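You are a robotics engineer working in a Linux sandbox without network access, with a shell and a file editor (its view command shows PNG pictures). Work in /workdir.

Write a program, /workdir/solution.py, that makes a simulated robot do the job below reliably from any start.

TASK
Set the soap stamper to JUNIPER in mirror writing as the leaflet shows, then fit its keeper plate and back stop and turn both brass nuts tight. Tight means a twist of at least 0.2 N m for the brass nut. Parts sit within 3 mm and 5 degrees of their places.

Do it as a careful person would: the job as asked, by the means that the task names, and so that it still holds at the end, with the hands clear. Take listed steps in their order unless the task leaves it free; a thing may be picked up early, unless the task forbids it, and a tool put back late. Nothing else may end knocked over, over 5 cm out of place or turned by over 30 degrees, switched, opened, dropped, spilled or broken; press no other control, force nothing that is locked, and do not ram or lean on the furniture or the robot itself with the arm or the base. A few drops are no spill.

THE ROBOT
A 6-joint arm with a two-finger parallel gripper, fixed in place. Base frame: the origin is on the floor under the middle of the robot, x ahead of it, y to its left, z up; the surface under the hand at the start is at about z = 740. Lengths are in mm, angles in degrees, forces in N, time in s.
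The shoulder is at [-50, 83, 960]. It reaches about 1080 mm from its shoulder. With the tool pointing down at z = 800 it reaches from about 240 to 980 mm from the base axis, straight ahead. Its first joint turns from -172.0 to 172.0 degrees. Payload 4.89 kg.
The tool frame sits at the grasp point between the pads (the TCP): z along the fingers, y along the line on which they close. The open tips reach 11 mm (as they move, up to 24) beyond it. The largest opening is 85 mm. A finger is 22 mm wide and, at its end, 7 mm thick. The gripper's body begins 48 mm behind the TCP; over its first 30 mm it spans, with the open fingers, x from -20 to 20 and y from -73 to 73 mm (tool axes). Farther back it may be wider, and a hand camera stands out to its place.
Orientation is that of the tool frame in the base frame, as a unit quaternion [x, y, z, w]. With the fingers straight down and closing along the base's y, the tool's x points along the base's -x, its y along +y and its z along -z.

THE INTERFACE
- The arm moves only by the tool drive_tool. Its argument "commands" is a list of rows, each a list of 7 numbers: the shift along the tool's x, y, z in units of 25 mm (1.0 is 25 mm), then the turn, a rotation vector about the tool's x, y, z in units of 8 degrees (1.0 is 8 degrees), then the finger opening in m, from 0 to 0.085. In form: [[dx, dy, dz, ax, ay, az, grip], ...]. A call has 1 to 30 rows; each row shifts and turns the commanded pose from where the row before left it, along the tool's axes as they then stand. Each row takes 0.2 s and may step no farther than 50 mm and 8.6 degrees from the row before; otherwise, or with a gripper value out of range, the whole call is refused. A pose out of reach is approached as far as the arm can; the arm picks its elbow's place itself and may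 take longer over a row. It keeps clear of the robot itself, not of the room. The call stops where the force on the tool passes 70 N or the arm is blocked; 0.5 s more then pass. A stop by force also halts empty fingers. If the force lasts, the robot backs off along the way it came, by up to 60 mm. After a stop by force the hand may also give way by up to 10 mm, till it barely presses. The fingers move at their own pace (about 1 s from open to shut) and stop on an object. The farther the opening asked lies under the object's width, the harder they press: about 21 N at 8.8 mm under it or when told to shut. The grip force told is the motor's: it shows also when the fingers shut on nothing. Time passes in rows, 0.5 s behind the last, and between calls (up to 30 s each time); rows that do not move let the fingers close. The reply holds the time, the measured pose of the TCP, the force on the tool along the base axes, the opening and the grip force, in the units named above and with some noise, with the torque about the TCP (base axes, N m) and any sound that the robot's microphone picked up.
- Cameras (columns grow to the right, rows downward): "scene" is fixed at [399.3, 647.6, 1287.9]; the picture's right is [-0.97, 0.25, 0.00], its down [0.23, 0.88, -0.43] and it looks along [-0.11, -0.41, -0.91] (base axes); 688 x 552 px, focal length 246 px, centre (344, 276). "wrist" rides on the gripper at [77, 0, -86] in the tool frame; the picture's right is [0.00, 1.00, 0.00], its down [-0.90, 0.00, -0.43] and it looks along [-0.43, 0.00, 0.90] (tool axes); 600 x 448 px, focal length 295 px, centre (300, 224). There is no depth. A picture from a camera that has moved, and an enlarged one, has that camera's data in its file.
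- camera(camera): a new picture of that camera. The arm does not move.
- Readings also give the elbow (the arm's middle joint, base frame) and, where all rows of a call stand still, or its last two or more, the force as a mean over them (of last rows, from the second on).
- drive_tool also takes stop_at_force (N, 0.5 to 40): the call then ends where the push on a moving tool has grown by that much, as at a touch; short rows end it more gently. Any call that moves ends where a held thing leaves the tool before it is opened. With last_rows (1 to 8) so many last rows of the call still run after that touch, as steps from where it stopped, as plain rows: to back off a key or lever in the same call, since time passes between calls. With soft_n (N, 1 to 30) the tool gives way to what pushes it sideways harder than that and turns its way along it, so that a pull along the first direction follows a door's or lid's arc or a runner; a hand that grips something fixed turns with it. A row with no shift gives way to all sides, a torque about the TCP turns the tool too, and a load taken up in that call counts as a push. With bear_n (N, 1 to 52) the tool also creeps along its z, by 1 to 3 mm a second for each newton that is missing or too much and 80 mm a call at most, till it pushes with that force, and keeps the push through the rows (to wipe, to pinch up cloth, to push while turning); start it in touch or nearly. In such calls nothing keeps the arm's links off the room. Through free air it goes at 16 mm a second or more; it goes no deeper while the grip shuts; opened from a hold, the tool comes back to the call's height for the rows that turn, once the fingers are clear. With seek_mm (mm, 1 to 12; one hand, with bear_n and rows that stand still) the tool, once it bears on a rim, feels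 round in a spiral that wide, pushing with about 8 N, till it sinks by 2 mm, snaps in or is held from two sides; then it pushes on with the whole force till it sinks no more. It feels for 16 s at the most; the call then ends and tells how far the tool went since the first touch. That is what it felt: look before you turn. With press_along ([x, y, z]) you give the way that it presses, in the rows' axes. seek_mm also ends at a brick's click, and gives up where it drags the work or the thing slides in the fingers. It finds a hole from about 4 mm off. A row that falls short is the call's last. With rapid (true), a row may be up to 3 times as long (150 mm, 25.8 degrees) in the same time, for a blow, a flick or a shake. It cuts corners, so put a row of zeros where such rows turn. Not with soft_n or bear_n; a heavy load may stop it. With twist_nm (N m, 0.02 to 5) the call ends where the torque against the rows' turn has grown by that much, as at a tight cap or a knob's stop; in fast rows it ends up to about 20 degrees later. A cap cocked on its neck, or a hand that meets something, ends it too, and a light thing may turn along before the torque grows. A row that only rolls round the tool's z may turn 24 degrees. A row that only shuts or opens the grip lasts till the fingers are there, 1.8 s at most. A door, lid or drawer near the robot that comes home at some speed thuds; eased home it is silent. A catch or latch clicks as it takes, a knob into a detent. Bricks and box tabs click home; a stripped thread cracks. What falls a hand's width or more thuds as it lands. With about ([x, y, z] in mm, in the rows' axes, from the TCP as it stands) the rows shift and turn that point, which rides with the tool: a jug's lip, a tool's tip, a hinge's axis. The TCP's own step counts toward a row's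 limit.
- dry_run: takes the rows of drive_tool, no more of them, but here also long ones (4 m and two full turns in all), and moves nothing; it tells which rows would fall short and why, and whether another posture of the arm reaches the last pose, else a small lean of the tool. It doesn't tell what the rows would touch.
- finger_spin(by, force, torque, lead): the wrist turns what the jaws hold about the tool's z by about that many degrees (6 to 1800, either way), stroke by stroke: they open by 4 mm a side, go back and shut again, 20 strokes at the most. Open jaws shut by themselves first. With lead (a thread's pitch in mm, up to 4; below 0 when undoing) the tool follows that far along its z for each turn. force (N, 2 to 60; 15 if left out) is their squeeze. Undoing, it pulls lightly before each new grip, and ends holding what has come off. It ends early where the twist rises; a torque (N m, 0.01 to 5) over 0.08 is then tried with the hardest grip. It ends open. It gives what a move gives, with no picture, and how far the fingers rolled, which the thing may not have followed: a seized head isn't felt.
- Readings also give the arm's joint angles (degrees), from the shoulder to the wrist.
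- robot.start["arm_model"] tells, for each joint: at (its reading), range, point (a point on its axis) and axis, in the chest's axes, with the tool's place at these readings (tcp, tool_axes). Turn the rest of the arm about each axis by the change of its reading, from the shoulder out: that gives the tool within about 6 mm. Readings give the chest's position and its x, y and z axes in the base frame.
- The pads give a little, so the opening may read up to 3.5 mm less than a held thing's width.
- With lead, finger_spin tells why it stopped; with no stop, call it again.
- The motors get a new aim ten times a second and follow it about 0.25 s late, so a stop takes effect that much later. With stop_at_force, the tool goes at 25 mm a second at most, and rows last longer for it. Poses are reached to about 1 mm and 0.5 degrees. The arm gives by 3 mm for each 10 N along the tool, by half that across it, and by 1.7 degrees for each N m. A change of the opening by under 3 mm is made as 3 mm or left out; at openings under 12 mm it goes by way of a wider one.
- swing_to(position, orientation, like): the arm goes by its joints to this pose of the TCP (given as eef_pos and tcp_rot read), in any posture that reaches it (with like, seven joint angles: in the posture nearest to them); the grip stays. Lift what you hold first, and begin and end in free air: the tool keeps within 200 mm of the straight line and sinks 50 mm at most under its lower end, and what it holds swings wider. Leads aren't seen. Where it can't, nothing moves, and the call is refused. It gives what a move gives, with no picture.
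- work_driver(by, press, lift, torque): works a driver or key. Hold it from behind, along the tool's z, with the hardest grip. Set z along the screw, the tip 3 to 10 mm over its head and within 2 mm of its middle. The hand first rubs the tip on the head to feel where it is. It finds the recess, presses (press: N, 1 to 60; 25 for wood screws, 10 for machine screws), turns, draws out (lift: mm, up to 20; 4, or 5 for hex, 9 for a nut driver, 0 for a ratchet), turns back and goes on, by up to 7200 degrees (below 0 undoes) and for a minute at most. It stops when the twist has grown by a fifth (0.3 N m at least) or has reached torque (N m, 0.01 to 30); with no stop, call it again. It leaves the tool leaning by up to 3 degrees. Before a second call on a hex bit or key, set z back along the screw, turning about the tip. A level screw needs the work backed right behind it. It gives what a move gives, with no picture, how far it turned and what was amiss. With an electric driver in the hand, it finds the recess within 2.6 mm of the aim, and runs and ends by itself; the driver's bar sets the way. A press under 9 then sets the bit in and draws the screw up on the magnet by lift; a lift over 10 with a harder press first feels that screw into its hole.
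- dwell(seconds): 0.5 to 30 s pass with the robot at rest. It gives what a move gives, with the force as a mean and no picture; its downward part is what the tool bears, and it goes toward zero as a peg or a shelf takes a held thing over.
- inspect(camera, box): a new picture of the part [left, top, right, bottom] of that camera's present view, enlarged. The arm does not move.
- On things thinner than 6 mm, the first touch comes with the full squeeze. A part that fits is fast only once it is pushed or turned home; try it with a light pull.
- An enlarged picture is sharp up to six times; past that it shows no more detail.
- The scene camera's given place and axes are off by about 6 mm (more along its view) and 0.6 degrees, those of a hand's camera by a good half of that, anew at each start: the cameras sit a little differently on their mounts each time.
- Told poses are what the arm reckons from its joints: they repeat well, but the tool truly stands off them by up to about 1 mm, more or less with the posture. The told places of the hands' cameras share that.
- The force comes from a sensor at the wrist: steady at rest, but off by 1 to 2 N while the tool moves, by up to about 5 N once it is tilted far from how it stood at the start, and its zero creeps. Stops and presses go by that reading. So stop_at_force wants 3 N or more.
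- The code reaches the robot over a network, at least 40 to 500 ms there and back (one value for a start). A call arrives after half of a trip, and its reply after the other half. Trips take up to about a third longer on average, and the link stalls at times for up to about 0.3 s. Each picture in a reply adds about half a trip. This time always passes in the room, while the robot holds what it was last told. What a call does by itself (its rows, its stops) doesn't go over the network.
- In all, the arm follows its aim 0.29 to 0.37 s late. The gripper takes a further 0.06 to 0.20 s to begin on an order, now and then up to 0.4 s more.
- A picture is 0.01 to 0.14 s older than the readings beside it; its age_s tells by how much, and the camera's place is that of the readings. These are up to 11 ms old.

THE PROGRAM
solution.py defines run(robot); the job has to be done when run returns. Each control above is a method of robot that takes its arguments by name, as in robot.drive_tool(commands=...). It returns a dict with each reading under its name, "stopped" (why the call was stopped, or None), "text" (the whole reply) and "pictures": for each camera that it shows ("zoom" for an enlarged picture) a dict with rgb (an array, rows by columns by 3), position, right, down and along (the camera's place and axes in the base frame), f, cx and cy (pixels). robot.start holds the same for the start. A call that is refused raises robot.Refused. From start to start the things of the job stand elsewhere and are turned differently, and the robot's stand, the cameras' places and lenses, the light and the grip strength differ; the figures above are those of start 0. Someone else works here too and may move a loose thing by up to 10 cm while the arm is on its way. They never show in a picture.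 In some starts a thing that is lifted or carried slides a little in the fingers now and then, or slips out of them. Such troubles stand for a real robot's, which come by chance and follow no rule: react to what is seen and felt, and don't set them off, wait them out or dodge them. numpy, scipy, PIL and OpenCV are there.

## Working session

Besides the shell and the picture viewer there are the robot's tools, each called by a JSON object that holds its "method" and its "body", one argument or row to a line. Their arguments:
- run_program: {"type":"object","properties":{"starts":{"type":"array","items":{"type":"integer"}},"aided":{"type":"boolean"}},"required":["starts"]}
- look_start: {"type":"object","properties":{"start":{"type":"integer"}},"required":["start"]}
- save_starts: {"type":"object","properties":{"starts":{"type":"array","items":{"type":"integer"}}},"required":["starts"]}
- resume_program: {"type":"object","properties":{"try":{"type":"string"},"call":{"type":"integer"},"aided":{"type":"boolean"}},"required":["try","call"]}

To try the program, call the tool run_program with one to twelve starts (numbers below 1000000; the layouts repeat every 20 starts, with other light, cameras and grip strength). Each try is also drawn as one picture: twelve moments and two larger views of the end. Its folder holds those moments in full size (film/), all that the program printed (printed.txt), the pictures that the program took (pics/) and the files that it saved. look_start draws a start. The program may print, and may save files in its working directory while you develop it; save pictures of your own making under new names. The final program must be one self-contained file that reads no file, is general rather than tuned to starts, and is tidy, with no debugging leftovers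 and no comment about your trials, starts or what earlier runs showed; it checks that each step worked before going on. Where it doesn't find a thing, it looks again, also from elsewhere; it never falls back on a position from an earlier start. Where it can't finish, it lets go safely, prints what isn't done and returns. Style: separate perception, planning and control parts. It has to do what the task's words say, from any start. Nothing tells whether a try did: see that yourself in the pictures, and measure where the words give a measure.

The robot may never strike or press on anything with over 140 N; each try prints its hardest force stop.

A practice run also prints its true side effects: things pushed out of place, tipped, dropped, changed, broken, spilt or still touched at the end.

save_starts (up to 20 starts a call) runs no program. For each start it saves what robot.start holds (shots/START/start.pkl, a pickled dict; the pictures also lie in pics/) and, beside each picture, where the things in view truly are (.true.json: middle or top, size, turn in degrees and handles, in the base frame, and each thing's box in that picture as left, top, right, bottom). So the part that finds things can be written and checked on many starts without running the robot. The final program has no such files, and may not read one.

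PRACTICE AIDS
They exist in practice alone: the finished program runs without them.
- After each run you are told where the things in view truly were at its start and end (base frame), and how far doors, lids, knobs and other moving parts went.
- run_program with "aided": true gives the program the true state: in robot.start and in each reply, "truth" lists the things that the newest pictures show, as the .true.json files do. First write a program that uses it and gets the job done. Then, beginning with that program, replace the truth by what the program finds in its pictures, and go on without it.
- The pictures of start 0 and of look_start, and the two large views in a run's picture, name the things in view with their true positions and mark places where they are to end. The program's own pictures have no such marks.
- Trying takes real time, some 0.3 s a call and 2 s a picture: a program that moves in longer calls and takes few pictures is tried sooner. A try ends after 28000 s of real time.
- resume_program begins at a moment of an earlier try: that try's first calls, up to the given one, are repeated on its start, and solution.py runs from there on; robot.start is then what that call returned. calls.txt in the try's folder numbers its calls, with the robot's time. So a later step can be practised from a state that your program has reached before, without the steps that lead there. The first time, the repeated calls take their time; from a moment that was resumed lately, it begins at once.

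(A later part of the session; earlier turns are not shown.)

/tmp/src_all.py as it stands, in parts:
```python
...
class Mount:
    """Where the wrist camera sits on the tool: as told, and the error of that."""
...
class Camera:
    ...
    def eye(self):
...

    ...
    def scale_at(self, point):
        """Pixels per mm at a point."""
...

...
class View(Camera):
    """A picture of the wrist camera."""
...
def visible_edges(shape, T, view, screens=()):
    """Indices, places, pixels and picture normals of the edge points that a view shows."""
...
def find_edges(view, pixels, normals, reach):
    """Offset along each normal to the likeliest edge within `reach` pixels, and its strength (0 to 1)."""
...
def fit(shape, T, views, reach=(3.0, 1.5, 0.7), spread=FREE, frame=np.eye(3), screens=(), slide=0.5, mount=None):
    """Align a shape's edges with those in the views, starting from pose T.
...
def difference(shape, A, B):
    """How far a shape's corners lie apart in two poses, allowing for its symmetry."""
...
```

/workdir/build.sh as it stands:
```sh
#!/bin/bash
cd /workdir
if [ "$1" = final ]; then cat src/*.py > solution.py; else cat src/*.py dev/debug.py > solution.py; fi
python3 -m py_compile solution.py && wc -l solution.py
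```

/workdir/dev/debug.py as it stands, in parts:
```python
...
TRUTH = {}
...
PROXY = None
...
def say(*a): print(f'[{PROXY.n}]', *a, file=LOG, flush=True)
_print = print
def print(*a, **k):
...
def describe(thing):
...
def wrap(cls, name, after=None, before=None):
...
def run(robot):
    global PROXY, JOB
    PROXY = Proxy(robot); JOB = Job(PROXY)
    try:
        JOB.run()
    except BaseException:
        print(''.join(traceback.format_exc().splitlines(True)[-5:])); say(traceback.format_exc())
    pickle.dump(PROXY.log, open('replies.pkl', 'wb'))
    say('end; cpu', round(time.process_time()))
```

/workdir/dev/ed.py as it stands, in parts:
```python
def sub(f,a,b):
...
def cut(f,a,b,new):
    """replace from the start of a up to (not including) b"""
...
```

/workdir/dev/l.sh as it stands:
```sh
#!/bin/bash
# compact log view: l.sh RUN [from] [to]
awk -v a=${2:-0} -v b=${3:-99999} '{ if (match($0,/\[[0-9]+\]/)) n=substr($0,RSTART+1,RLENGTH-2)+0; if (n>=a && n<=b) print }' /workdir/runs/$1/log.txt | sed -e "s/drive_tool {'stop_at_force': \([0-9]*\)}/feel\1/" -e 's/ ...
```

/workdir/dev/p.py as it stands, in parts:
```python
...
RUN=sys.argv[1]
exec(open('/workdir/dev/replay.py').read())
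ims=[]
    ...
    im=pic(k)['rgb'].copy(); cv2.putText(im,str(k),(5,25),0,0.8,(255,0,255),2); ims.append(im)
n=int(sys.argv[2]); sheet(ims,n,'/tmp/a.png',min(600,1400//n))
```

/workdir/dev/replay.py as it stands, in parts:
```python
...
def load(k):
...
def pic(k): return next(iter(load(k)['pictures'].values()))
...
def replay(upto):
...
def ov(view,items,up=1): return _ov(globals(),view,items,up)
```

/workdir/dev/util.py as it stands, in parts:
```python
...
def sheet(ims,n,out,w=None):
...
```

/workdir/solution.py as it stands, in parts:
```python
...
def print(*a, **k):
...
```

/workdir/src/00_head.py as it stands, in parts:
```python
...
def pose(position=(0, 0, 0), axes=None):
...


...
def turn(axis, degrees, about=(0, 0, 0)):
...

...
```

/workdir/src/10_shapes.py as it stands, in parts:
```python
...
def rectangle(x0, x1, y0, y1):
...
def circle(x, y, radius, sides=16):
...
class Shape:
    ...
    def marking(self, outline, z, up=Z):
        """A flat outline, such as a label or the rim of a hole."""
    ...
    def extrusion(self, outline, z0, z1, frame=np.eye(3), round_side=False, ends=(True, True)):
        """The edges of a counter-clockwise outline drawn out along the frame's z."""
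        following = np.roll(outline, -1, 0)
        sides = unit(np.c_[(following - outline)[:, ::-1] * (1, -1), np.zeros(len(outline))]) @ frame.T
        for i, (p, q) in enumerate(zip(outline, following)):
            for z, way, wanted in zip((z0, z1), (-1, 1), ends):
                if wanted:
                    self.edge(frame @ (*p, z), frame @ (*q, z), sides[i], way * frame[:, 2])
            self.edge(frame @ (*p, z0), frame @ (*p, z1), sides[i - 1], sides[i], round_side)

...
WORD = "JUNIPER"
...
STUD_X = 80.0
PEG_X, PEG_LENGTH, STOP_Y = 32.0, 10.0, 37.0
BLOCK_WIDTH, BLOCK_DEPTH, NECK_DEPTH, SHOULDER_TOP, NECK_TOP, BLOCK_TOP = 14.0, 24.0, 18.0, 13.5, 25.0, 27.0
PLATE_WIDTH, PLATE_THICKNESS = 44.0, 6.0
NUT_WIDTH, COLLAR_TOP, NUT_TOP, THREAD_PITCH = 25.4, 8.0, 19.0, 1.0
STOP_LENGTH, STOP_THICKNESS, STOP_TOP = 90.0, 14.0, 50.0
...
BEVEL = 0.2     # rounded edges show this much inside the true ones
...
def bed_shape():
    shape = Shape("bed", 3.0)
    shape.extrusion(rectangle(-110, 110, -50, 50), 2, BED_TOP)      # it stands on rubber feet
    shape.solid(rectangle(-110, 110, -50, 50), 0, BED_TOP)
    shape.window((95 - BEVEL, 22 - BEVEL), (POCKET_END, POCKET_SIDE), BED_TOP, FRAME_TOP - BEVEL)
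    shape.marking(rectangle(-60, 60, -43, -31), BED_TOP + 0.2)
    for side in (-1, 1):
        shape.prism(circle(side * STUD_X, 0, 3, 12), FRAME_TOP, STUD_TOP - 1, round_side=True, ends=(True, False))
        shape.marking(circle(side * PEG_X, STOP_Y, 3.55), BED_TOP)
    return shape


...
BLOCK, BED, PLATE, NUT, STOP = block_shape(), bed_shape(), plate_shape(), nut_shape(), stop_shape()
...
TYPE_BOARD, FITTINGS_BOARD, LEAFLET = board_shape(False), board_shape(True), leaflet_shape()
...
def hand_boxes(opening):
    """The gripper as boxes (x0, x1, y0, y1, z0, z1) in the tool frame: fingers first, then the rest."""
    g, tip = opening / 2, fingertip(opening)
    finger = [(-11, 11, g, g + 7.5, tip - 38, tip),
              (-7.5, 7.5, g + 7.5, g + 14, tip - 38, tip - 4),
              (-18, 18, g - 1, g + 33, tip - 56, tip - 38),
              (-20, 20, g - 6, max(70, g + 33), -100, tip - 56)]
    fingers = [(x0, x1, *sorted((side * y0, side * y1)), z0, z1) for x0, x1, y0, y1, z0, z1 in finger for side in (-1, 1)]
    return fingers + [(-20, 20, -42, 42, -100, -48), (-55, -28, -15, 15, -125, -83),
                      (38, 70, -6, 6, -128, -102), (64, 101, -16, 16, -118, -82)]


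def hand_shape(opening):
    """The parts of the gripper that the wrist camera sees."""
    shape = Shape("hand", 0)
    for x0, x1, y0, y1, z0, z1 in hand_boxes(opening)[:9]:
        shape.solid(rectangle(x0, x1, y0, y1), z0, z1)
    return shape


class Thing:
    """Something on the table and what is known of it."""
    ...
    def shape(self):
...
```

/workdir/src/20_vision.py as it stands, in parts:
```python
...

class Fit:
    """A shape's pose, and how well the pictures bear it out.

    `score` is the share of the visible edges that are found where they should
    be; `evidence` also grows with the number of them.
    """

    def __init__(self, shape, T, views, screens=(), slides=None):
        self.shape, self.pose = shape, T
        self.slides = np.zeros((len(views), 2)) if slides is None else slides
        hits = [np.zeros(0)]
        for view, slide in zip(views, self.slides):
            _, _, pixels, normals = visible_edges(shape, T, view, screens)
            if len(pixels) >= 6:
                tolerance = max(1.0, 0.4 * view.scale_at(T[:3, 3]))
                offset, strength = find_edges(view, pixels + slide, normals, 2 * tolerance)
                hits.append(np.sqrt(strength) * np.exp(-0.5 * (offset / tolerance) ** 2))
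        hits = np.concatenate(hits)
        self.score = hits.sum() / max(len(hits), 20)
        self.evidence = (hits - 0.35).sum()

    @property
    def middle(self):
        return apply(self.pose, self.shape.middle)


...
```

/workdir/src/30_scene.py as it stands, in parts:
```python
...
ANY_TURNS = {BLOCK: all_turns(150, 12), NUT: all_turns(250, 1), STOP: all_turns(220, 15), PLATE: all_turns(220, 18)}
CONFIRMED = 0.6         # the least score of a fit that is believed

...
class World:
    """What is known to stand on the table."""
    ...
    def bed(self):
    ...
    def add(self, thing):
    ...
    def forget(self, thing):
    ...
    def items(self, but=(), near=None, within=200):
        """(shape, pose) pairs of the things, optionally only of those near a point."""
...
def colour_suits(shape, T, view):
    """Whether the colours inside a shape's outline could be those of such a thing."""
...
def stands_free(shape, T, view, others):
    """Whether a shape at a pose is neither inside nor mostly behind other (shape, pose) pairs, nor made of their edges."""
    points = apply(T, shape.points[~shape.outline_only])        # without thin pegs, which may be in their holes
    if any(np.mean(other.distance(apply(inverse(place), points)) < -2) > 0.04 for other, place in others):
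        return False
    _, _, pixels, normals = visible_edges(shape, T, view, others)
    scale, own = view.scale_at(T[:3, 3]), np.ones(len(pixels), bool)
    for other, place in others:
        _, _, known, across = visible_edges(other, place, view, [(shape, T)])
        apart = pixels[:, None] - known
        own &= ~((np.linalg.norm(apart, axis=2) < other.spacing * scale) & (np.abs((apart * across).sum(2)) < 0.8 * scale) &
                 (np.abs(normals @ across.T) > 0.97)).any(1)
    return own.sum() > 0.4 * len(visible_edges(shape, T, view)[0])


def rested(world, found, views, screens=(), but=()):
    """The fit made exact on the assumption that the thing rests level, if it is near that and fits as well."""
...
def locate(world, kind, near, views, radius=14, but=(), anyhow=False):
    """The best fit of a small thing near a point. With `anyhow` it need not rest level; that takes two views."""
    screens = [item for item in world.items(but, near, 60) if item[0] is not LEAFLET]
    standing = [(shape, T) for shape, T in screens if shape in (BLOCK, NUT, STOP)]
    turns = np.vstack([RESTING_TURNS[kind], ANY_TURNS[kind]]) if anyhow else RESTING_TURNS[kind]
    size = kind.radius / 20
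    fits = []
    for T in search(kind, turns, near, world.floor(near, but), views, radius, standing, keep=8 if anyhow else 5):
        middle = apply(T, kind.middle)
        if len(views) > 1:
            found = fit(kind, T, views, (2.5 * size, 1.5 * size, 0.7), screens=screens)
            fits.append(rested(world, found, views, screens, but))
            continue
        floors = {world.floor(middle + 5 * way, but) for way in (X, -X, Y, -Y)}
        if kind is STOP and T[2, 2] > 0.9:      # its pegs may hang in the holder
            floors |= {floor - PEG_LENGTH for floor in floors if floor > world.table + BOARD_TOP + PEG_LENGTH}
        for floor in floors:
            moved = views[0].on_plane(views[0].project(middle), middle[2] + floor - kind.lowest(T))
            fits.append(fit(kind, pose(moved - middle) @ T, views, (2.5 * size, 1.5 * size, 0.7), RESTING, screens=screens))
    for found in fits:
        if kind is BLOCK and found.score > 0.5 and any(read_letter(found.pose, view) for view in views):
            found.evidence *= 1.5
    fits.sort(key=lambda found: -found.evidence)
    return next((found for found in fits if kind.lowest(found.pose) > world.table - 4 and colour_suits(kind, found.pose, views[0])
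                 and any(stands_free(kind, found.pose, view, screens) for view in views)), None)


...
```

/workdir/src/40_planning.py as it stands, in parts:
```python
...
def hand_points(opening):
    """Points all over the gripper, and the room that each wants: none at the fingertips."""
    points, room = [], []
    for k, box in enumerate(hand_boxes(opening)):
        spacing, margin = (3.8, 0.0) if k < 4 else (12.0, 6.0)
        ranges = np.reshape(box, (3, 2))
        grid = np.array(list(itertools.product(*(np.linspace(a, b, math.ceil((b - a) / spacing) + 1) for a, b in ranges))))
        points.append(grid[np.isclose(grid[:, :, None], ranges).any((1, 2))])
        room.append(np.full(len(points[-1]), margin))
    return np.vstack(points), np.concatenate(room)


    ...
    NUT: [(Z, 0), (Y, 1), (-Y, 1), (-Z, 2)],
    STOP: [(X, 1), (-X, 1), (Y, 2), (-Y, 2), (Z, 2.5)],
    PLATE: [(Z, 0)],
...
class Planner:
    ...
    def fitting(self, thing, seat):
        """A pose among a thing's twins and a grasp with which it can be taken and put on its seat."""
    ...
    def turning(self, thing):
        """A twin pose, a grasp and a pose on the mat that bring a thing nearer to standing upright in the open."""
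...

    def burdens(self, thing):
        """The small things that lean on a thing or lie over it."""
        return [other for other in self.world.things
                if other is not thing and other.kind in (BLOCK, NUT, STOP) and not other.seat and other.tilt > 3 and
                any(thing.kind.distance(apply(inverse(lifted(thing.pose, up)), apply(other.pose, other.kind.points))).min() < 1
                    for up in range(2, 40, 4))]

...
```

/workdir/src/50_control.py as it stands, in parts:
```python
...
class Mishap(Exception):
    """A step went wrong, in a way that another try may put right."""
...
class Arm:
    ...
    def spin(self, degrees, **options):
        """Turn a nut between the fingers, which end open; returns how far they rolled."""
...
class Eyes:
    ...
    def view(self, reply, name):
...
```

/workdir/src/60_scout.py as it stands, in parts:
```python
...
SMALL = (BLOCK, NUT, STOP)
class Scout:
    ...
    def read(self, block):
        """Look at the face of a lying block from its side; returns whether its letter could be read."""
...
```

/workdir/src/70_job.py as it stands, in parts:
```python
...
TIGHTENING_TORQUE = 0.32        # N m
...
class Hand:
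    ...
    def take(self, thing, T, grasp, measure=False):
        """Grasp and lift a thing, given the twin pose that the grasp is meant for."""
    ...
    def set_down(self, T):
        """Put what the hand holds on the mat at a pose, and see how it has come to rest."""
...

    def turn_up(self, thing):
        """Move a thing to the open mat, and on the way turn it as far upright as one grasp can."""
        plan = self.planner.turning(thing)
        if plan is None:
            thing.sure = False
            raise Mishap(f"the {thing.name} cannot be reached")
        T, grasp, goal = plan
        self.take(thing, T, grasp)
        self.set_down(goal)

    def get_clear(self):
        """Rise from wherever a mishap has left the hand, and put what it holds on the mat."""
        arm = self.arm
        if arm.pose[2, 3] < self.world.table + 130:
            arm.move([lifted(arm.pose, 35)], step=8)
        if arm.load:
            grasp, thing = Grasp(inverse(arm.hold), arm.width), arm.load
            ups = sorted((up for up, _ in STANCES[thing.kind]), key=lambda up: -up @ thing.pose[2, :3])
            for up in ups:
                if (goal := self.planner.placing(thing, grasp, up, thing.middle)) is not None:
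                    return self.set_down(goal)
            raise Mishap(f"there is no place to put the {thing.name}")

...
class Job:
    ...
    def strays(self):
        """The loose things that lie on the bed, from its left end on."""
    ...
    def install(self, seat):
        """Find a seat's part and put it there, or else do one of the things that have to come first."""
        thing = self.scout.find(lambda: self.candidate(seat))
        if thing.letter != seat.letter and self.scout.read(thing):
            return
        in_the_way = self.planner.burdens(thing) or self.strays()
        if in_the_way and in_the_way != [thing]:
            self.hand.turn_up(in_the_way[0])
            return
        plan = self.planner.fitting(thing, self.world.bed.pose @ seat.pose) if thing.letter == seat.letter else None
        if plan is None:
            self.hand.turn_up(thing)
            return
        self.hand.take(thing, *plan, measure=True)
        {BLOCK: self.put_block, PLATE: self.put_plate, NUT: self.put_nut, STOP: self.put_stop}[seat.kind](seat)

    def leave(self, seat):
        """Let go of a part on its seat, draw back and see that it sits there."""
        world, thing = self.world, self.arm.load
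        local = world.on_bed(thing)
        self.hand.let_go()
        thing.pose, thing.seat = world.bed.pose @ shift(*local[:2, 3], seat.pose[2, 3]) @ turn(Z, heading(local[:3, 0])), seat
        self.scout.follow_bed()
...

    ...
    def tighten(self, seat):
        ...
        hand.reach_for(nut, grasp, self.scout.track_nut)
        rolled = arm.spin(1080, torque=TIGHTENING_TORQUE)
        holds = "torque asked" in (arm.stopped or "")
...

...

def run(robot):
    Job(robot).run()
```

```bash
cd /workdir; for r in 015_start7 015_start1; do W=150 dev/l.sh $r | grep -E 'examine|glance (back|block \[)|keeper plate \[|board' | head -14; echo; done; W=150 dev/l.sh 015_start5 | grep -E 'SET|read|TAKE.*tilt (9|10)|spin|nut height|row d' | cut -c1-140 | head -40
```

```text
[29] glance back stop [707.8 -21.9 773.6] tilt 0 s0.51 ~back stop d=[-1.17 20.12 -0.35] tilt 0 dyaw -179.3 
[30] glance back stop [651.6 -52.2 755.5] tilt 90 s0.69 ~keeper pl d=[-8.36 -2.2 -8.53] tilt 0 dyaw 0.5 
[34] glance back stop [ 674.6 -142. 755.5] tilt 90 s0.60 ~brass nut d=[33.6 46.99 6.54] tilt 0 dyaw 94.3 
[38] examine [652. -52. 755.] -> None
[42] examine [652. -52. 755.] -> None
[46] examine [ 675. -142. 756.] -> None
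[50] examine [ 675. -142. 756.] -> None
[54] examine [708. -22. 774.] -> back stop [708.7 -41.1 773.4] tilt 0 s0.88 ~back stop d=[-0.32 0.93 -0.64] tilt 0 dyaw -179.3
[58] glance block [644.6 -68.6 777.8] tilt 106 s0.50 ~keeper pl d=[-15.43 -18.59 13.82] tilt 0 dyaw -0.4 
[64] examine [645. -69. 778.] -> None
[86] keeper plate [659.9 -48.9 763.6] tilt 0 s0.85 ~keeper pl d=[-0.1 1.11 -0.42] tilt 0 dyaw -179.7 sure
[86] type board [698.9 491.4 744.2] tilt 0 s0.89 ~type boar d=[-1.14 1.37 0.22] tilt 0 dyaw 0.2 sure
[86] fittings board [700.1 -48.6 750.2] tilt 0 s0.71 ~fittings d=[0.14 1.36 0.23] tilt 0 dyaw 0.2 sure
[274] examine [660. -49. 764.] -> keeper plate [659.8 -48.9 763.9] tilt 0 s0.93 ~keeper pl d=[-0.22 1.09 -0.08] tilt 0 dyaw -179.7

[29] glance block [544.1 -75.9 778. ] tilt 106 s0.52 ~keeper pl d=[-15.89 24.14 14.03] tilt 0 dyaw -0.2 
[30] glance back stop [639.3 -99.4 775.4] tilt 0 s0.75 ~back stop d=[-0.72 0.6 -0.61] tilt 0 dyaw 180.0 
[31] glance back stop [ 524.1 -169.2 764.8] tilt 0 s0.52 ~keeper pl d=[-35.88 -69.2 0.84] tilt 0 dyaw -179.8 
[35] examine [639. -99. 775.] -> back stop [639.9 -99.4 785.5] tilt 179 s0.73 ~back stop d=[-0.12 0.58 9.46] tilt 0 dyaw -179.8
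[39] examine [544. -76. 778.] -> block [556.4 -68.7 770.3] tilt 101 s0.61 ~keeper pl d=[-3.6 31.28 6.27] tilt 0 dyaw -89.2
[43] examine [ 524. -169. 765.] -> None
[47] examine [ 524. -169. 765.] -> None
[66] glance block [507. 326.2 746.8] tilt 90 s0.77 ~letter r d=[-1.03 0.19 -0.21] tilt 90 dyaw -77.0 
[67] glance block [565.5 275.3 765.8] tilt 90 s0.50 ~letter a d=[ 0.46 -72.69 2.76] tilt 0 dyaw -32.2 
[75] examine [507. 326. 747.] -> block [507.7 326.5 746.8] tilt 90 s0.76 ~letter r d=[-0.27 0.54 -0.18] tilt 90 dyaw 4.5
[79] examine [565. 275. 766.] -> None
[86] keeper plate [558.9 -99.4 763.7] tilt 0 s0.85 ~keeper pl d=[-1.06 0.6 -0.28] tilt 0 dyaw 0.1 sure
[86] type board [598.1 441.1 744.2] tilt 0 s0.89 ~type boar d=[-1.94 1.09 0.2 ] tilt 0 dyaw -0.0 sure
[86] fittings board [599. -99. 750.2] tilt 0 s0.68 ~fittings d=[-1.02 0.97 0.2 ] tilt 0 dyaw 0.1 sure

[167] TAKE block P [563.7 491.4 747.5] tilt 90 s0.89 ~letter p d=[-0.25 0.38 0.48] tilt 90 dyaw 168.8 lean 30 w24.0 o40.0 cpu 34
[174] SET [438. 528. 740.] lean 60
[231] read block [560.4 366.4 746.5] tilt 90 s0.89 ~letter r d=[ 0.41 0.37 -0.46] tilt 90 dyaw 82.1
[231] TAKE block [560.4 366.4 746.5] tilt 90 s0.89 ~letter r d=[ 0.41 0.37 -0.46] tilt 90 dyaw 82.1 lean 30 w24.0 o40.0 cpu 36
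[238] SET [438. 360. 740.] lean 60
[271] row doubtful [] [ 42.75 28.8 14.71 0.67 -13.4 -27.6 -42.43]
[311] finger_spin {'by': 1700, 'lead': 1.0, 'torque': 0.08} stop= F=[0.3, 0.3, 0.5] gap=38.7
[312] finger_spin {'by': 630.0, 'lead': 1.0, 'torque': 0.08} stop= F=[0.1, 0.1, -0.7] gap=38.7
[316] nut height 1.9 nut [509.5 104.6 785.1] tilt 0 s0.87 ~brass nut d=[0.51 0.59 0.12] tilt 0 dyaw -116.0
[334] finger_spin {'by': 1700, 'lead': 1.0, 'torque': 0.08} stop= F=[0.6, 0.8, -0.1] gap=38.7
[335] finger_spin {'by': 640.0, 'lead': 1.0, 'torque': 0.08} stop= F=[1.1, 0.4, 0.0] gap=38.7
[339] nut height 1.9 nut [636.9 201.6 784.9] tilt 0 s0.86 ~brass nut d=[ 0.89 0.56 -0.12] tilt 0 dyaw 34.1
[363] nut height 1.6 nut [509.2 104.6 784.6] tilt 0 s0.89 ~brass nut d=[ 0.2 0.58 -0.41] tilt 0 dyaw 64.1
[367] finger_spin {'by': 1080, 'lead': 1.0, 'torque': 0.32} stop=t the wrist rose to the torque ask F=[0.5, 0.5, -0.2] gap=40.0
[371] nut height 0.5 nut [509.4 104.8 783.5] tilt 0 s0.86 ~brass nut d=[0.4 0.79 0.52] tilt 0 dyaw 161.0
[374] nut height 1.0 nut [636.9 201.5 784.1] tilt 0 s0.84 ~brass nut d=[ 0.93 0.54 -0.89] tilt 0 dyaw -145.7
[378] finger_spin {'by': 1080, 'lead': 1.0, 'torque': 0.32} stop= F=[0.3, -0.2, -0.4] gap=39.7
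[382] nut height 0.4 nut [637.1 201.3 783.5] tilt 0 s0.87 ~brass nut d=[1.07 0.3 0.49] tilt 0 dyaw -37.7
[385] nut height 0.1 nut [636.6 201.5 783.1] tilt 0 s0.83 ~brass nut d=[0.62 0.52 0.09] tilt 0 dyaw -37.8
[389] finger_spin {'by': 1080, 'lead': 1.0, 'torque': 0.32} stop= F=[0.6, 0.7, -0.3] gap=39.7
[393] nut height 0.3 nut [636.8 201.4 783.4] tilt 0 s0.85 ~brass nut d=[0.79 0.37 0.38] tilt 0 dyaw -35.8
[396] nut height 0.2 nut [636.7 201.4 783.2] tilt 0 s0.85 ~brass nut d=[0.74 0.41 0.2 ] tilt 0 dyaw -35.8
[400] finger_spin {'by': 1080, 'lead': 1.0, 'torque': 0.32} stop= F=[0.7, 0.5, 0.1] gap=39.7
[404] nut height 0.3 nut [637. 201.3 783.4] tilt 0 s0.85 ~brass nut d=[0.95 0.33 0.39] tilt 0 dyaw -34.7
[407] nut height 0.0 nut [636.7 201.3 783. ] tilt 0 s0.84 ~brass nut d=[0.67 0.3 0.04] tilt 0 dyaw -34.8
[411] finger_spin {'by': 1080, 'lead': 1.0, 'torque': 0.32} stop=t the wrist rose to the torque ask F=[0.6, 0.3, 0.3] gap=40.0
[415] nut height 0.6 nut [636.6 201.7 783.7] tilt 0 s0.88 ~brass nut d=[0.62 0.67 0.71] tilt 0 dyaw -32.7
```

```bash
cd /workdir && ls -l --time-style=full-iso runs/015_start*/solution.py runs/015_start*/replies.pkl | awk '{print $7,$9}'; nproc; python3 - <<'EOF'
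import pickle
for run in ('015_start5','015_start3'):
    r=pickle.load(open(f'runs/{run}/replies.pkl','rb'))
    for k,x in enumerate(r):
        if 'strokes' in x: print(run,k,x['fingers rolled'],x['strokes'],(x['stopped'] or '')[:50],'dt',round(x['t']-r[k-1]['t']),'z',r[k-1]['eef_pos'][2],x['eef_pos'][2],x['wrist_torque'],[ (a,x[a]) for a in x if 'sound' in a])
print(r[0].keys())
EOF
grep -E 'track nut|nut height' runs/015_start3/log.txt | cut -c1-120 | tail -8
```

```text
12:34:55.599249954 runs/015_start1/replies.pkl
12:24:36.330674684 runs/015_start1/solution.py
12:49:08.987285949 runs/015_start3/replies.pkl
12:24:36.307009817 runs/015_start3/solution.py
12:59:34.979312352 runs/015_start5/replies.pkl
12:24:31.911223648 runs/015_start5/solution.py
12:37:34.959256676 runs/015_start7/replies.pkl
12:24:36.456690634 runs/015_start7/solution.py
2
015_start5 311 1070.0 7  dt 66 z 813.2 810.9 [-0.05, 0.01, 0.0] []
015_start5 312 630.0 5  dt 52 z 810.9 810.2 [-0.03, -0.01, 0.01] []
015_start5 334 1060.0 7  dt 66 z 812.9 810.3 [-0.12, 0.06, 0.01] []
015_start5 335 640.0 5  dt 53 z 810.3 807.9 [-0.06, 0.12, 0.0] []
015_start5 367 749.0 9 the twist at the wrist rose to the torque asked fo dt 75 z 808.3 807.9 [-0.06, 0.05, 0.0] []
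015_start5 378 1060.0 7  dt 72 z 808.0 806.4 [0.01, 0.03, 0.0] []
015_start5 389 880.0 6  dt 64 z 806.7 805.9 [-0.1, 0.07, 0.01] []
015_start5 400 700.0 7  dt 61 z 806.4 805.8 [-0.08, 0.08, 0.01] []
015_start5 411 585.0 10 the twist at the wrist rose to the torque asked fo dt 79 z 806.3 806.0 [-0.06, 0.06, -0.01] []
015_start3 289 1060.0 7  dt 68 z 812.4 811.7 [0.01, 0.01, -0.02] []
015_start3 290 640.0 5  dt 52 z 811.7 811.4 [-0.01, 0.04, 0.02] []
015_start3 311 1070.0 7  dt 68 z 812.9 810.7 [-0.01, 0.04, 0.0] []
015_start3 312 630.0 5  dt 53 z 810.7 809.5 [-0.03, 0.01, 0.0] []
015_start3 344 463.0 5 the twist at the wrist rose to the torque asked fo dt 40 z 807.7 807.4 [0.03, 0.02, 0.0] []
015_start3 355 473.0 5 the twist at the wrist rose to the torque asked fo dt 40 z 808.7 807.9 [0.0, 0.03, 0.0] []
dict_keys(['stopped', 'text', 't', 'eef_pos', 'tcp_rot', 'force', 'wrist_torque', 'finger_gap', 'gripper_force', 'joint angles', 'elbow', 'chest position', 'chest axes', 'truth', 'pictures', 'arm_model'])
[273]   track nut [ 634.9 -232.5  757.8] tilt 0 s0.84 ~brass nut d=[-0.07 -1.52 -0.22] tilt 0 dyaw 90.3 
[294]   nut height 1.8 nut [690.2 163.1 785.1] tilt 0 s0.89 ~brass nut d=[ 0.22 -0.94  0.09] tilt 0 dyaw -10.1
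[296]   track nut [ 649.7 -292.9  749.3] tilt 0 s0.86 ~brass nut d=[-0.31 -0.93  0.27] tilt 0 dyaw 8.1 
[316]   nut height 1.6 nut [538.3 113.1 784.8] tilt 0 s0.84 ~brass nut d=[ 0.3  -0.86 -0.17] tilt 0 dyaw -85.7
[340]   nut height 1.5 nut [690.  163.3 784.7] tilt 0 s0.86 ~brass nut d=[-0.03 -0.72 -0.29] tilt 0 dyaw 169.6
[348]   nut height 0.3 nut [690.2 163.1 783.5] tilt 0 s0.83 ~brass nut d=[ 0.2  -0.87  0.47] tilt 0 dyaw -75.5
[351]   nut height 1.8 nut [537.5 113.  785. ] tilt 0 s0.90 ~brass nut d=[-0.46 -1.03 -0.03] tilt 0 dyaw 94.4
[359]   nut height 0.3 nut [538.2 113.2 783.6] tilt 0 s0.86 ~brass nut d=[ 0.19 -0.8   0.64] tilt 0 dyaw -156.6
```

```bash
cd /workdir && cat > dev/t1.py <<'EOF'
RUN='015_start1'
exec(open('/workdir/dev/replay.py').read())
seen=[]
_r=recognise
def recognise(world,near,views,kinds,anyhow=False):
    t=_r(world,near,views,kinds,anyhow)
    if t and anyhow: seen.extend(ov(v,[(t.kind,t.pose)]) for v in views); globals().setdefault('V',[]).append((t,views,near))
    return t
job=replay(39)
sheet(seen,2,'/tmp/a.png',500)
t,views,near=V[0]
w=job.world; w.things=[x for x in w.things if x.kind not in SMALL]
scr=[i for i in w.items((),near,60) if i[0] is not LEAFLET]
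for T in (t.pose, t.pose@turn(X,180,(0,0,30))):
    f=fit(STOP,T,views,(2.5,1.5,.7),screens=scr); _print(f.score,f.evidence,f.middle,[stands_free(STOP,f.pose,v,scr) for v in views],colour_suits(STOP,f.pose,views[0]))
EOF
python3 dev/t1.py; cat runs/01[45]_*/log.txt | grep examine | grep -v None | sed -e 's/.*-> //' | awk '{print}' | sed -e 's/\[[^]]*\]//' -e 's/d=.*//' | sort | uniq -c | sort -k2 | head -30
```

```text
0.7104178237413753 128.669163075671 [639.87 -99.46 785.46] [np.True_, np.True_] True
0.7992771960121089 136.5802675876811 [640.04 -99.43 775.25] [np.True_, np.True_] True
      1 back stop  tilt 0 s0.81 ~back stop 
      1 back stop  tilt 0 s0.82 ~back stop 
      1 back stop  tilt 0 s0.83 ~back stop 
      1 back stop  tilt 0 s0.88 ~back stop 
      1 back stop  tilt 1 s0.85 ~back stop 
      1 back stop  tilt 179 s0.73 ~back stop 
      1 back stop  tilt 25 s0.74 ~keeper pl 
      1 block  tilt 101 s0.61 ~keeper pl 
      1 block  tilt 90 s0.76 ~letter r  
      1 block  tilt 90 s0.89 ~letter r  
      1 block P  tilt 90 s0.89 ~letter p  
      8 keeper plate  tilt 0 s0.93 ~keeper pl 
      5 keeper plate  tilt 0 s0.94 ~keeper pl 
```

View /tmp/a.png

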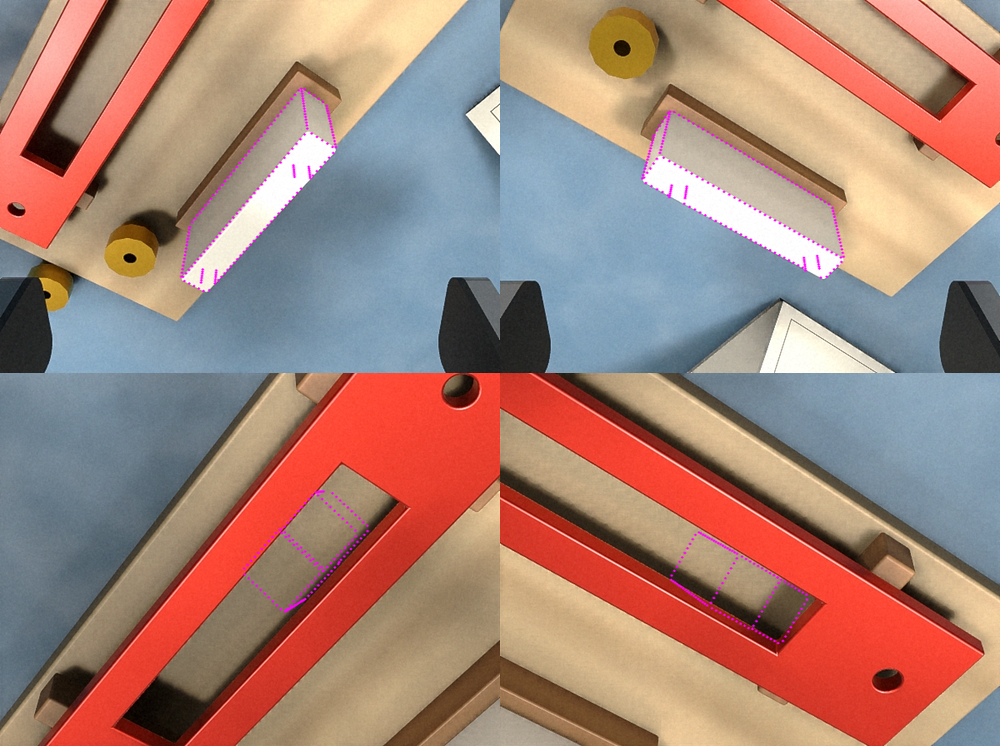

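```bash
cd /workdir && python3 - <<'EOF'
exec(open('/workdir/dev/ed.py').read())
sub('20','''class Fit:
''','''def edge_hits(view, pixels, normals, near):
    """How well (0 to 1) a view shows an edge at each pixel; `near` is a point of the thing."""
    tolerance = max(1.0, 0.4 * view.scale_at(near))
    offset, strength = find_edges(view, pixels, normals, 2 * tolerance)
    return np.sqrt(strength) * np.exp(-0.5 * (offset / tolerance) ** 2)


class Fit:
''')
sub('20','''                tolerance = max(1.0, 0.4 * view.scale_at(T[:3, 3]))
                offset, strength = find_edges(view, pixels + slide, normals, 2 * tolerance)
                hits.append(np.sqrt(strength) * np.exp(-0.5 * (offset / tolerance) ** 2))
''','''                hits.append(edge_hits(view, pixels + slide, normals, T[:3, 3]))
''')
sub('30','visible_edges(other, place, view, [(shape, T)])','visible_edges(other, place, view)')
sub('30','''    return own.sum() > 0.4 * len(visible_edges(shape, T, view)[0])''','''    return own.sum() > 5 and edge_hits(view, pixels[own], normals[own], T[:3, 3]).sum() > 0.27 * len(visible_edges(shape, T, view)[0])''')
sub('10','''    for side in (-1, 1):
        shape.marking(circle(side * STUD_X, 0, 3.85)''','''    shape.extrusion(rectangle(-50, 50, -10, 10)[::-1], BEVEL, PLATE_THICKNESS - BEVEL, ends=(True, False))
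    for side in (-1, 1):
        shape.marking(circle(side * STUD_X, 0, 3.85)''')
sub('10','''        """The edges of a counter-clockwise outline drawn out along the frame's z."""''','''        """The edges of a counter-clockwise outline (clockwise for an opening) drawn out along the frame's z."""''')
sub('30','''    for found in fits:
        if kind is BLOCK and found.score''','''    if len(views) > 1 and fits and kind in BODY_MIDDLES:      # the same place taken up the other way round
        T = max(fits, key=lambda found: found.evidence).pose
        for axis in (X, Y)[:2 if kind is BLOCK else 1]:
            found = fit(kind, T @ turn(axis, 180, BODY_MIDDLES[kind]), views, (2.5 * size, 1.5 * size, 0.7), screens=screens)
            fits.append(rested(world, found, views, screens, but))
    for found in fits:
        if kind is BLOCK and found.score''')
sub('30','''CONFIRMED = 0.6 ''','''BODY_MIDDLES = {BLOCK: Z * NECK_TOP / 2, NUT: Z * (COLLAR_TOP + NUT_TOP) / 2, STOP: Z * (PEG_LENGTH + STOP_TOP) / 2}
CONFIRMED = 0.6 ''')
sub('30','for axis in (X, Y)[:2 if kind is BLOCK else 1]:\n            found = fit(kind, T @ turn(axis, 180, BODY_MIDDLES[kind]), views, (2.5 * size, 1.5 * size, 0.7), screens=screens)\n            fits.append(rested(world, found, views, screens, but))',
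 'found = fit(kind, T @ turn(X, 180, BODY_MIDDLES[kind]), views, (2.5 * size, 1.5 * size, 0.7), screens=screens)\n        fits.append(rested(world, found, views, screens, but))')
sub('10','''              (-18, 18, g - 1, g + 33, tip - 56, tip - 38),
              (-20, 20, g - 6, max(70, g + 33), -100, tip - 56)]''','''              (-18, 18, g - 1, g + 22, tip - 43, tip - 38),
              (-20, 20, g - 1, g + 33, tip - 56, tip - 43),
              (-20, 20, g - 6, max(70, g + 33), -100, tip - 56)]''')
sub('10','hand_boxes(opening)[:9]','hand_boxes(opening)[:11]')
sub('40','spacing, margin = (3.8, 0.0) if k < 4 else (12.0, 6.0)','spacing, margin = (3.8, 0.0) if k < 4 else (9.0, 4.0) if k < 8 else (12.0, 6.0)')
sub('40','STOP: [(X, 1), (-X, 1), (Y, 2), (-Y, 2), (Z, 2.5)],','STOP: [(Z, 0.8), (X, 1), (-X, 1), (Y, 2), (-Y, 2)],')
sub('40','''    def burdens(self, thing):''','''    def obstacle(self, thing):
        """A loose part of the job without which there would be room to move a thing; None if there is none."""
        others = [other for other in self.world.things if other is not thing and other.kind in (BLOCK, NUT, STOP) and
                  not other.seat and other.letter in (None, *WORD) and np.linalg.norm(other.middle - thing.middle) < 120]
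        for other in sorted(others, key=lambda other: np.linalg.norm(other.middle - thing.middle)):
            self.world.forget(other)
            plan = self.turning(thing)
            self.world.add(other)
            if plan and self.turning(other):
                return other
        return None

    def burdens(self, thing):''')
cut('70','    def turn_up(self, thing):','    def get_clear(','''    def turn_up(self, thing):
        """Move a thing to the open mat, as far upright as one grasp turns it; or else what keeps the hand from it.

        Returns whether there was a way to do either.
        """
        plan = self.planner.turning(thing)
        if plan is None:
            obstacle = self.planner.obstacle(thing)
            return bool(obstacle) and self.turn_up(obstacle)
        T, grasp, goal = plan
        self.take(thing, T, grasp)
        self.set_down(goal)
        return True

''')
cut('70','''        in_the_way = self.planner.burdens(thing) or self.strays()''','''    def leave(self, seat):''','''        in_the_way = self.planner.burdens(thing) + self.strays()
        for other in in_the_way if in_the_way != [thing] else ():
            if self.hand.turn_up(other):
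                return
        if thing.letter == seat.letter and (plan := self.planner.fitting(thing, self.world.bed.pose @ seat.pose)):
            self.hand.take(thing, *plan, measure=True)
            {BLOCK: self.put_block, PLATE: self.put_plate, NUT: self.put_nut, STOP: self.put_stop}[seat.kind](seat)
        elif not self.hand.turn_up(thing):
            thing.sure = False
            raise Mishap(f"the {thing.name} cannot be reached")

''')
sub('70','arm.spin(1080, torque=TIGHTENING_TORQUE)','arm.spin(1080, torque=TIGHTENING_TORQUE, force=45)')
EOF
./build.sh; python3 dev/t1.py; cat dev/common.py | head -40; sed -n 1,60p dev/c4.py
```

```text
2253 solution.py
import sys,time; sys.path.insert(0,'/workdir/dev')
from util import *
g=load_src(globals().get('UPTO','99')); globals().update({k:v for k,v in g.items() if not k.startswith("__")})
np.set_printoptions(precision=2,suppress=True,linewidth=160)
d=pickle.load(open('/workdir/shots/1/start.pkl','rb'))
TOLD=inverse(pose(d['eef_pos'],Rotation.from_quat(d['tcp_rot']).as_matrix()))@camera_pose(d['pictures']['wrist'])
HAND=[(hand_shape(85),np.eye(4))]
exec(open('dev/common.py').read())
def stats(shape,T,view):
    inside = view.silhouette([(shape, T)], -2) & ~view.silhouette(view.screens, 2)
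    around = view.silhouette([(shape, T)], 8 * view.scale_at(T[:3, 3])) & ~inside
    red, blue = chroma(view.smooth[inside]); light=view.smooth[inside].mean(1)
    c=np.c_[red,blue]; m=np.median(c,0)
    return f"{shape.name[:4]} med {m} spread {np.percentile(np.linalg.norm(c-m,axis=1),[70,90])} light {np.percentile(light,[10,50,90]).round()} bg {np.median(view.smooth[around].mean(1)):.0f}"
for r in sorted(glob.glob('runs/00[56]_*')):
    D=pickle.load(open(r+'/data.pkl','rb')); tr={t['name']:t for t in D['truth']}; tc={(t['name'],tuple(t['centre'])):t for t in D['truth']}
    mount=Mount(TOLD); w=World(740.)
    views=[View(e['pic'],mount,HAND) for e in D['log'] if str(e['tag']).startswith('full') or e['tag']=='bed']
    for n,k,z in(('stamp bed',BED,740),('type board',TYPE_BOARD,740),('fittings board',FITTINGS_BOARD,740),('keeper plate',PLATE,761)):
        w.add(Thing(k,shift(*tr[n]['centre'][:2],z)@turn(Z,tr[n]['yaw'])))
    fit(BED,w.things[0].pose,views,(12,8,5,3,1.5,1),(.3,.3,.1,.1,.1,.3),mount=mount,slide=0.5)
    for e in D['log']:
        if e['tag'][0] in 'AB' and e['tag'][1]=='back stop':
            v=View(e['pic'],mount,HAND); t=tc[e['tag'][1:]]
            f=locate(w,STOP,np.array(t['centre']),[v],30)
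            print(r[-2:],e['tag'][0],f and (f'{f.score:.2f}',(f.middle-t['centre']).round(1),round(angle_between(f.pose[:3,2],Z)),t['tilt'],stats(STOP,f.pose,v)))Traceback (most recent call last):
  File "/workdir/dev/t1.py", line 9, in <module>
    job=replay(39)
  File "<string>", line 31, in replay
  File "/tmp/src_all.py", line 2164, in run
    well = self.attempt(action) if well else self.attempt(self.hand.get_clear, action)
           ~~~~~~~~~~~~^^^^^^^^
  File "/tmp/src_all.py", line 2146, in attempt
    action()
    ~~~~~~^^
  File "/tmp/src_all.py", line 2130, in survey
    self.scout.survey()
    ~~~~~~~~~~~~~~~~~^^
  File "/tmp/src_all.py", line 2217, in g
    r = f(self, *a, **k)
  File "/tmp/src_all.py", line 1577, in survey
    self.look_over(place)
    ~~~~~~~~~~~~~~^^^^^^^
  File "/tmp/src_all.py", line 2217, in g
    r = f(self, *a, **k)
  File "/tmp/src_all.py", line 1627, in look_over
    if not self.glance(point, self.kinds_sought()):
           ~~~~~~~~~~~^^^^^^^^^^^^^^^^^^^^^^^^^^^^
  File "/tmp/src_all.py", line 2217, in g
    r = f(self, *a, **k)
  File "/tmp/src_all.py", line 1647, in glance
    thing = recognise(self.world, point, [self.eyes.close(point, max(55, kinds[-1].radius))], kinds)
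                                          ~~~~~~~~~~~~~~~^^^^^^^^^^^^^^^^^^^^^^^^^^^^^^^^^^
  File "/tmp/src_all.py", line 1498, in close
    return self.view(self.robot.inspect(camera="wrist", box=box), "zoom")
           ~~~~~~~~~^^^^^^^^^^^^^^^^^^^^^^^^^^^^^^^^^^^^^^^^^^^^^^^^^^^^^
  File "/tmp/src_all.py", line 1484, in view
    view = View(reply["pictures"][name], self.mount, [(hand_shape(self.arm.gap), np.eye(4))])
                ~~~~~~~~~~~~~~~~~^^^^^^
KeyError: 'zoom'
```

```bash
cd /workdir && cat > dev/hook.py <<'EOF'
CASES = []
_recognise = recognise
def recognise(world, near, views, kinds, anyhow=False):
    t = _recognise(world, near, views, kinds, anyhow)
    CASES.append(dict(things=[(x.kind.name, x.pose.copy(), x.letter) for x in world.things], table=world.table, near=np.array(near),
                      calls=[v.call for v in views], gaps=[v.gap for v in views], told=views[0].mount.told, error=views[0].mount.error.copy(),
                      kinds=[k.name for k in kinds], anyhow=anyhow, result=t and (t.kind.name, t.pose.copy(), t.letter, t.score), truth=list(TRUTH.values())))
    return t
def _viewed(s, r, *a): r.call, r.gap = PROXY.n, s.arm.gap
wrap(Eyes, 'view', _viewed)
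EOF
python3 - <<'EOF'
exec(open('/workdir/dev/ed.py').read())
sub('debug',"def run(robot):",open('/workdir/dev/hook.py').read()+"def run(robot):")
sub('debug',"    say('end; cpu'","    pickle.dump(CASES, open('cases.pkl', 'wb'))\n    say('end; cpu'")
EOF
cat > dev/rec.py <<'EOF'
import sys
RUN=sys.argv[1]; OLD=True
exec(open('/workdir/dev/replay.py').read()); exec(open('/workdir/dev/hook.py').read())
replay(int(sys.argv[2])); pickle.dump(CASES,open(f'runs/{RUN}/cases.pkl','wb'))
EOF
cat > dev/reg.py <<'EOF'
"""reg.py RUN.. : re-run recorded recognise() cases with the present source; prints those that changed (ALL=1: all)."""
import sys,os,time
runs=sys.argv[1:]
def case(c):
    K={k.name:k for k in (BLOCK,NUT,STOP,PLATE,BED,TYPE_BOARD,FITTINGS_BOARD,LEAFLET)}
    w=World(c['table']); w.things=[Thing(K[n],T,l) for n,T,l in c['things']]
    m=Mount(c['told']); m.error=c['error']
    return w,c['near'],[View(pic(k),m,[(hand_shape(g),np.eye(4))]) for k,g in zip(c['calls'],c['gaps'])],[K[n] for n in c['kinds']],c['anyhow'],K
for RUN in runs:
    exec(open('/workdir/dev/replay.py').read())
    n=0
    for c in pickle.load(open(f'runs/{RUN}/cases.pkl','rb')):
        if os.environ.get('CALL') and int(os.environ['CALL']) not in c['calls']: continue
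        *args,K=case(c); t=_recognise(*args); TRUTH=dict(enumerate(c['truth'])); n+=1
        o=c['result']
        if o: x=Thing(K[o[0]],o[1],o[2]); x.score=o[3]; o=x
        if os.environ.get('ALL') or bool(o)!=bool(t) or (o and (o.kind is not t.kind or o.letter!=t.letter or difference(o.kind,o.pose,t.pose)>2)):
            _print(RUN[4:],c['calls'],'OLD',(describe(o) or '-')[:62],'\n      NEW',describe(t))
        if os.environ.get('CALL'): sheet([ov(v,[(t.shape,t.pose)] if t else []) for v in args[2]],2,'/tmp/a.png',600)
    _print(RUN,n,'cases')
EOF
./build.sh; (python3 dev/rec.py 015_start1 90 & python3 dev/rec.py 015_start7 90; wait; python3 dev/rec.py 015_start5 240 & python3 dev/rec.py 015_start3 70; wait) ; (python3 dev/reg.py 015_start1 015_start5 > /tmp/o1 & python3 dev/reg.py 015_start7 015_start3 > /tmp/o2; wait); cat /tmp/o1 /tmp/o2 | cut -c1-130
```

```text
2264 solution.py
start1 [29] OLD block [544.1 -75.9 778. ] tilt 106 s0.52 ~keeper pl d=[-15.89  
      NEW None
start1 [31] OLD back stop [ 524.1 -169.2  764.8] tilt 0 s0.52 ~keeper pl d=[-3 
      NEW None
start1 [45, 47] OLD block [ 532.  -155.4  758.6] tilt 116 s0.53 ~keeper pl d=[-27. 
      NEW None
start1 [67] OLD block [565.5 275.3 765.8] tilt 90 s0.50 ~letter a  d=[  0.46 - 
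      NEW None
015_start1 37 cases
start7 [34] OLD back stop [ 674.6 -142.   755.5] tilt 90 s0.60 ~brass nut d=[3 
      NEW None
start7 [44, 46] OLD back stop [680.1 -77.2 787. ] tilt 22 s0.58 ~keeper pl d=[ 20. 
      NEW None
start7 [58] OLD block [644.6 -68.6 777.8] tilt 106 s0.50 ~keeper pl d=[-15.43  
      NEW None
015_start7 37 casesTraceback (most recent call last):
  File "/workdir/dev/reg.py", line 18, in <module>
    _print(RUN[4:],c['calls'],'OLD',(describe(o) or '-')[:62],'\n      NEW',describe(t))
    ~~~~~~^^^^^^^^^^^^^^^^^^^^^^^^^^^^^^^^^^^^^^^^^^^^^^^^^^^^^^^^^^^^^^^^^^^^^^^^^^^^^^
  File "/tmp/src_all.py", line 2205, in print
    _print(*a, **k)
    ~~~~~~^^^^^^^^^
  File "/tmp/src_all.py", line 2205, in print
    _print(*a, **k)
    ~~~~~~^^^^^^^^^
  File "/tmp/src_all.py", line 2205, in print
    _print(*a, **k)
    ~~~~~~^^^^^^^^^
  [Previous line repeated 996 more times]
RecursionError: maximum recursion depth exceeded
Traceback (most recent call last):
  File "/workdir/dev/reg.py", line 20, in <module>
    _print(RUN,n,'cases')
    ~~~~~~^^^^^^^^^^^^^^^
  File "/tmp/src_all.py", line 2205, in print
    _print(*a, **k)
    ~~~~~~^^^^^^^^^
  File "/tmp/src_all.py", line 2205, in print
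    _print(*a, **k)
    ~~~~~~^^^^^^^^^
  File "/tmp/src_all.py", line 2205, in print
    _print(*a, **k)
    ~~~~~~^^^^^^^^^
RecursionError: maximum recursion depth exceeded
```

```bash
cd /workdir && sed -i 's/^_print = print$/import builtins; _print = builtins.print/' dev/debug.py && ./build.sh && (python3 dev/reg.py 015_start5 > /tmp/o1 & python3 dev/reg.py 015_start3 > /tmp/o2; wait); cat /tmp/o1 /tmp/o2 | cut -c1-130; for c in 35 39; do ALL=1 CALL=$c python3 dev/reg.py 015_start1 | cut -c1-130; done
```

```text
2264 solution.py
start5 [70] OLD block [567.7 502.1 746.3] tilt 90 s0.52 ~letter p  d=[ 3.68 11 
      NEW None
015_start5 35 cases
015_start3 30 cases
start1 [33, 35] OLD back stop [639.9 -99.4 785.5] tilt 179 s0.73 ~back stop d=[-0. 
      NEW back stop [639.9 -99.4 785.5] tilt 179 s0.73 ~back stop d=[-0.12  0.58  9.46] tilt 0 dyaw -179.8
015_start1 1 cases
start1 [37, 39] OLD block [556.4 -68.7 770.3] tilt 101 s0.61 ~keeper pl d=[-3.6  3 
      NEW block [556.4 -68.7 770.3] tilt 101 s0.61 ~keeper pl d=[-3.6  31.28  6.27] tilt 0 dyaw -89.2
015_start1 1 cases
```

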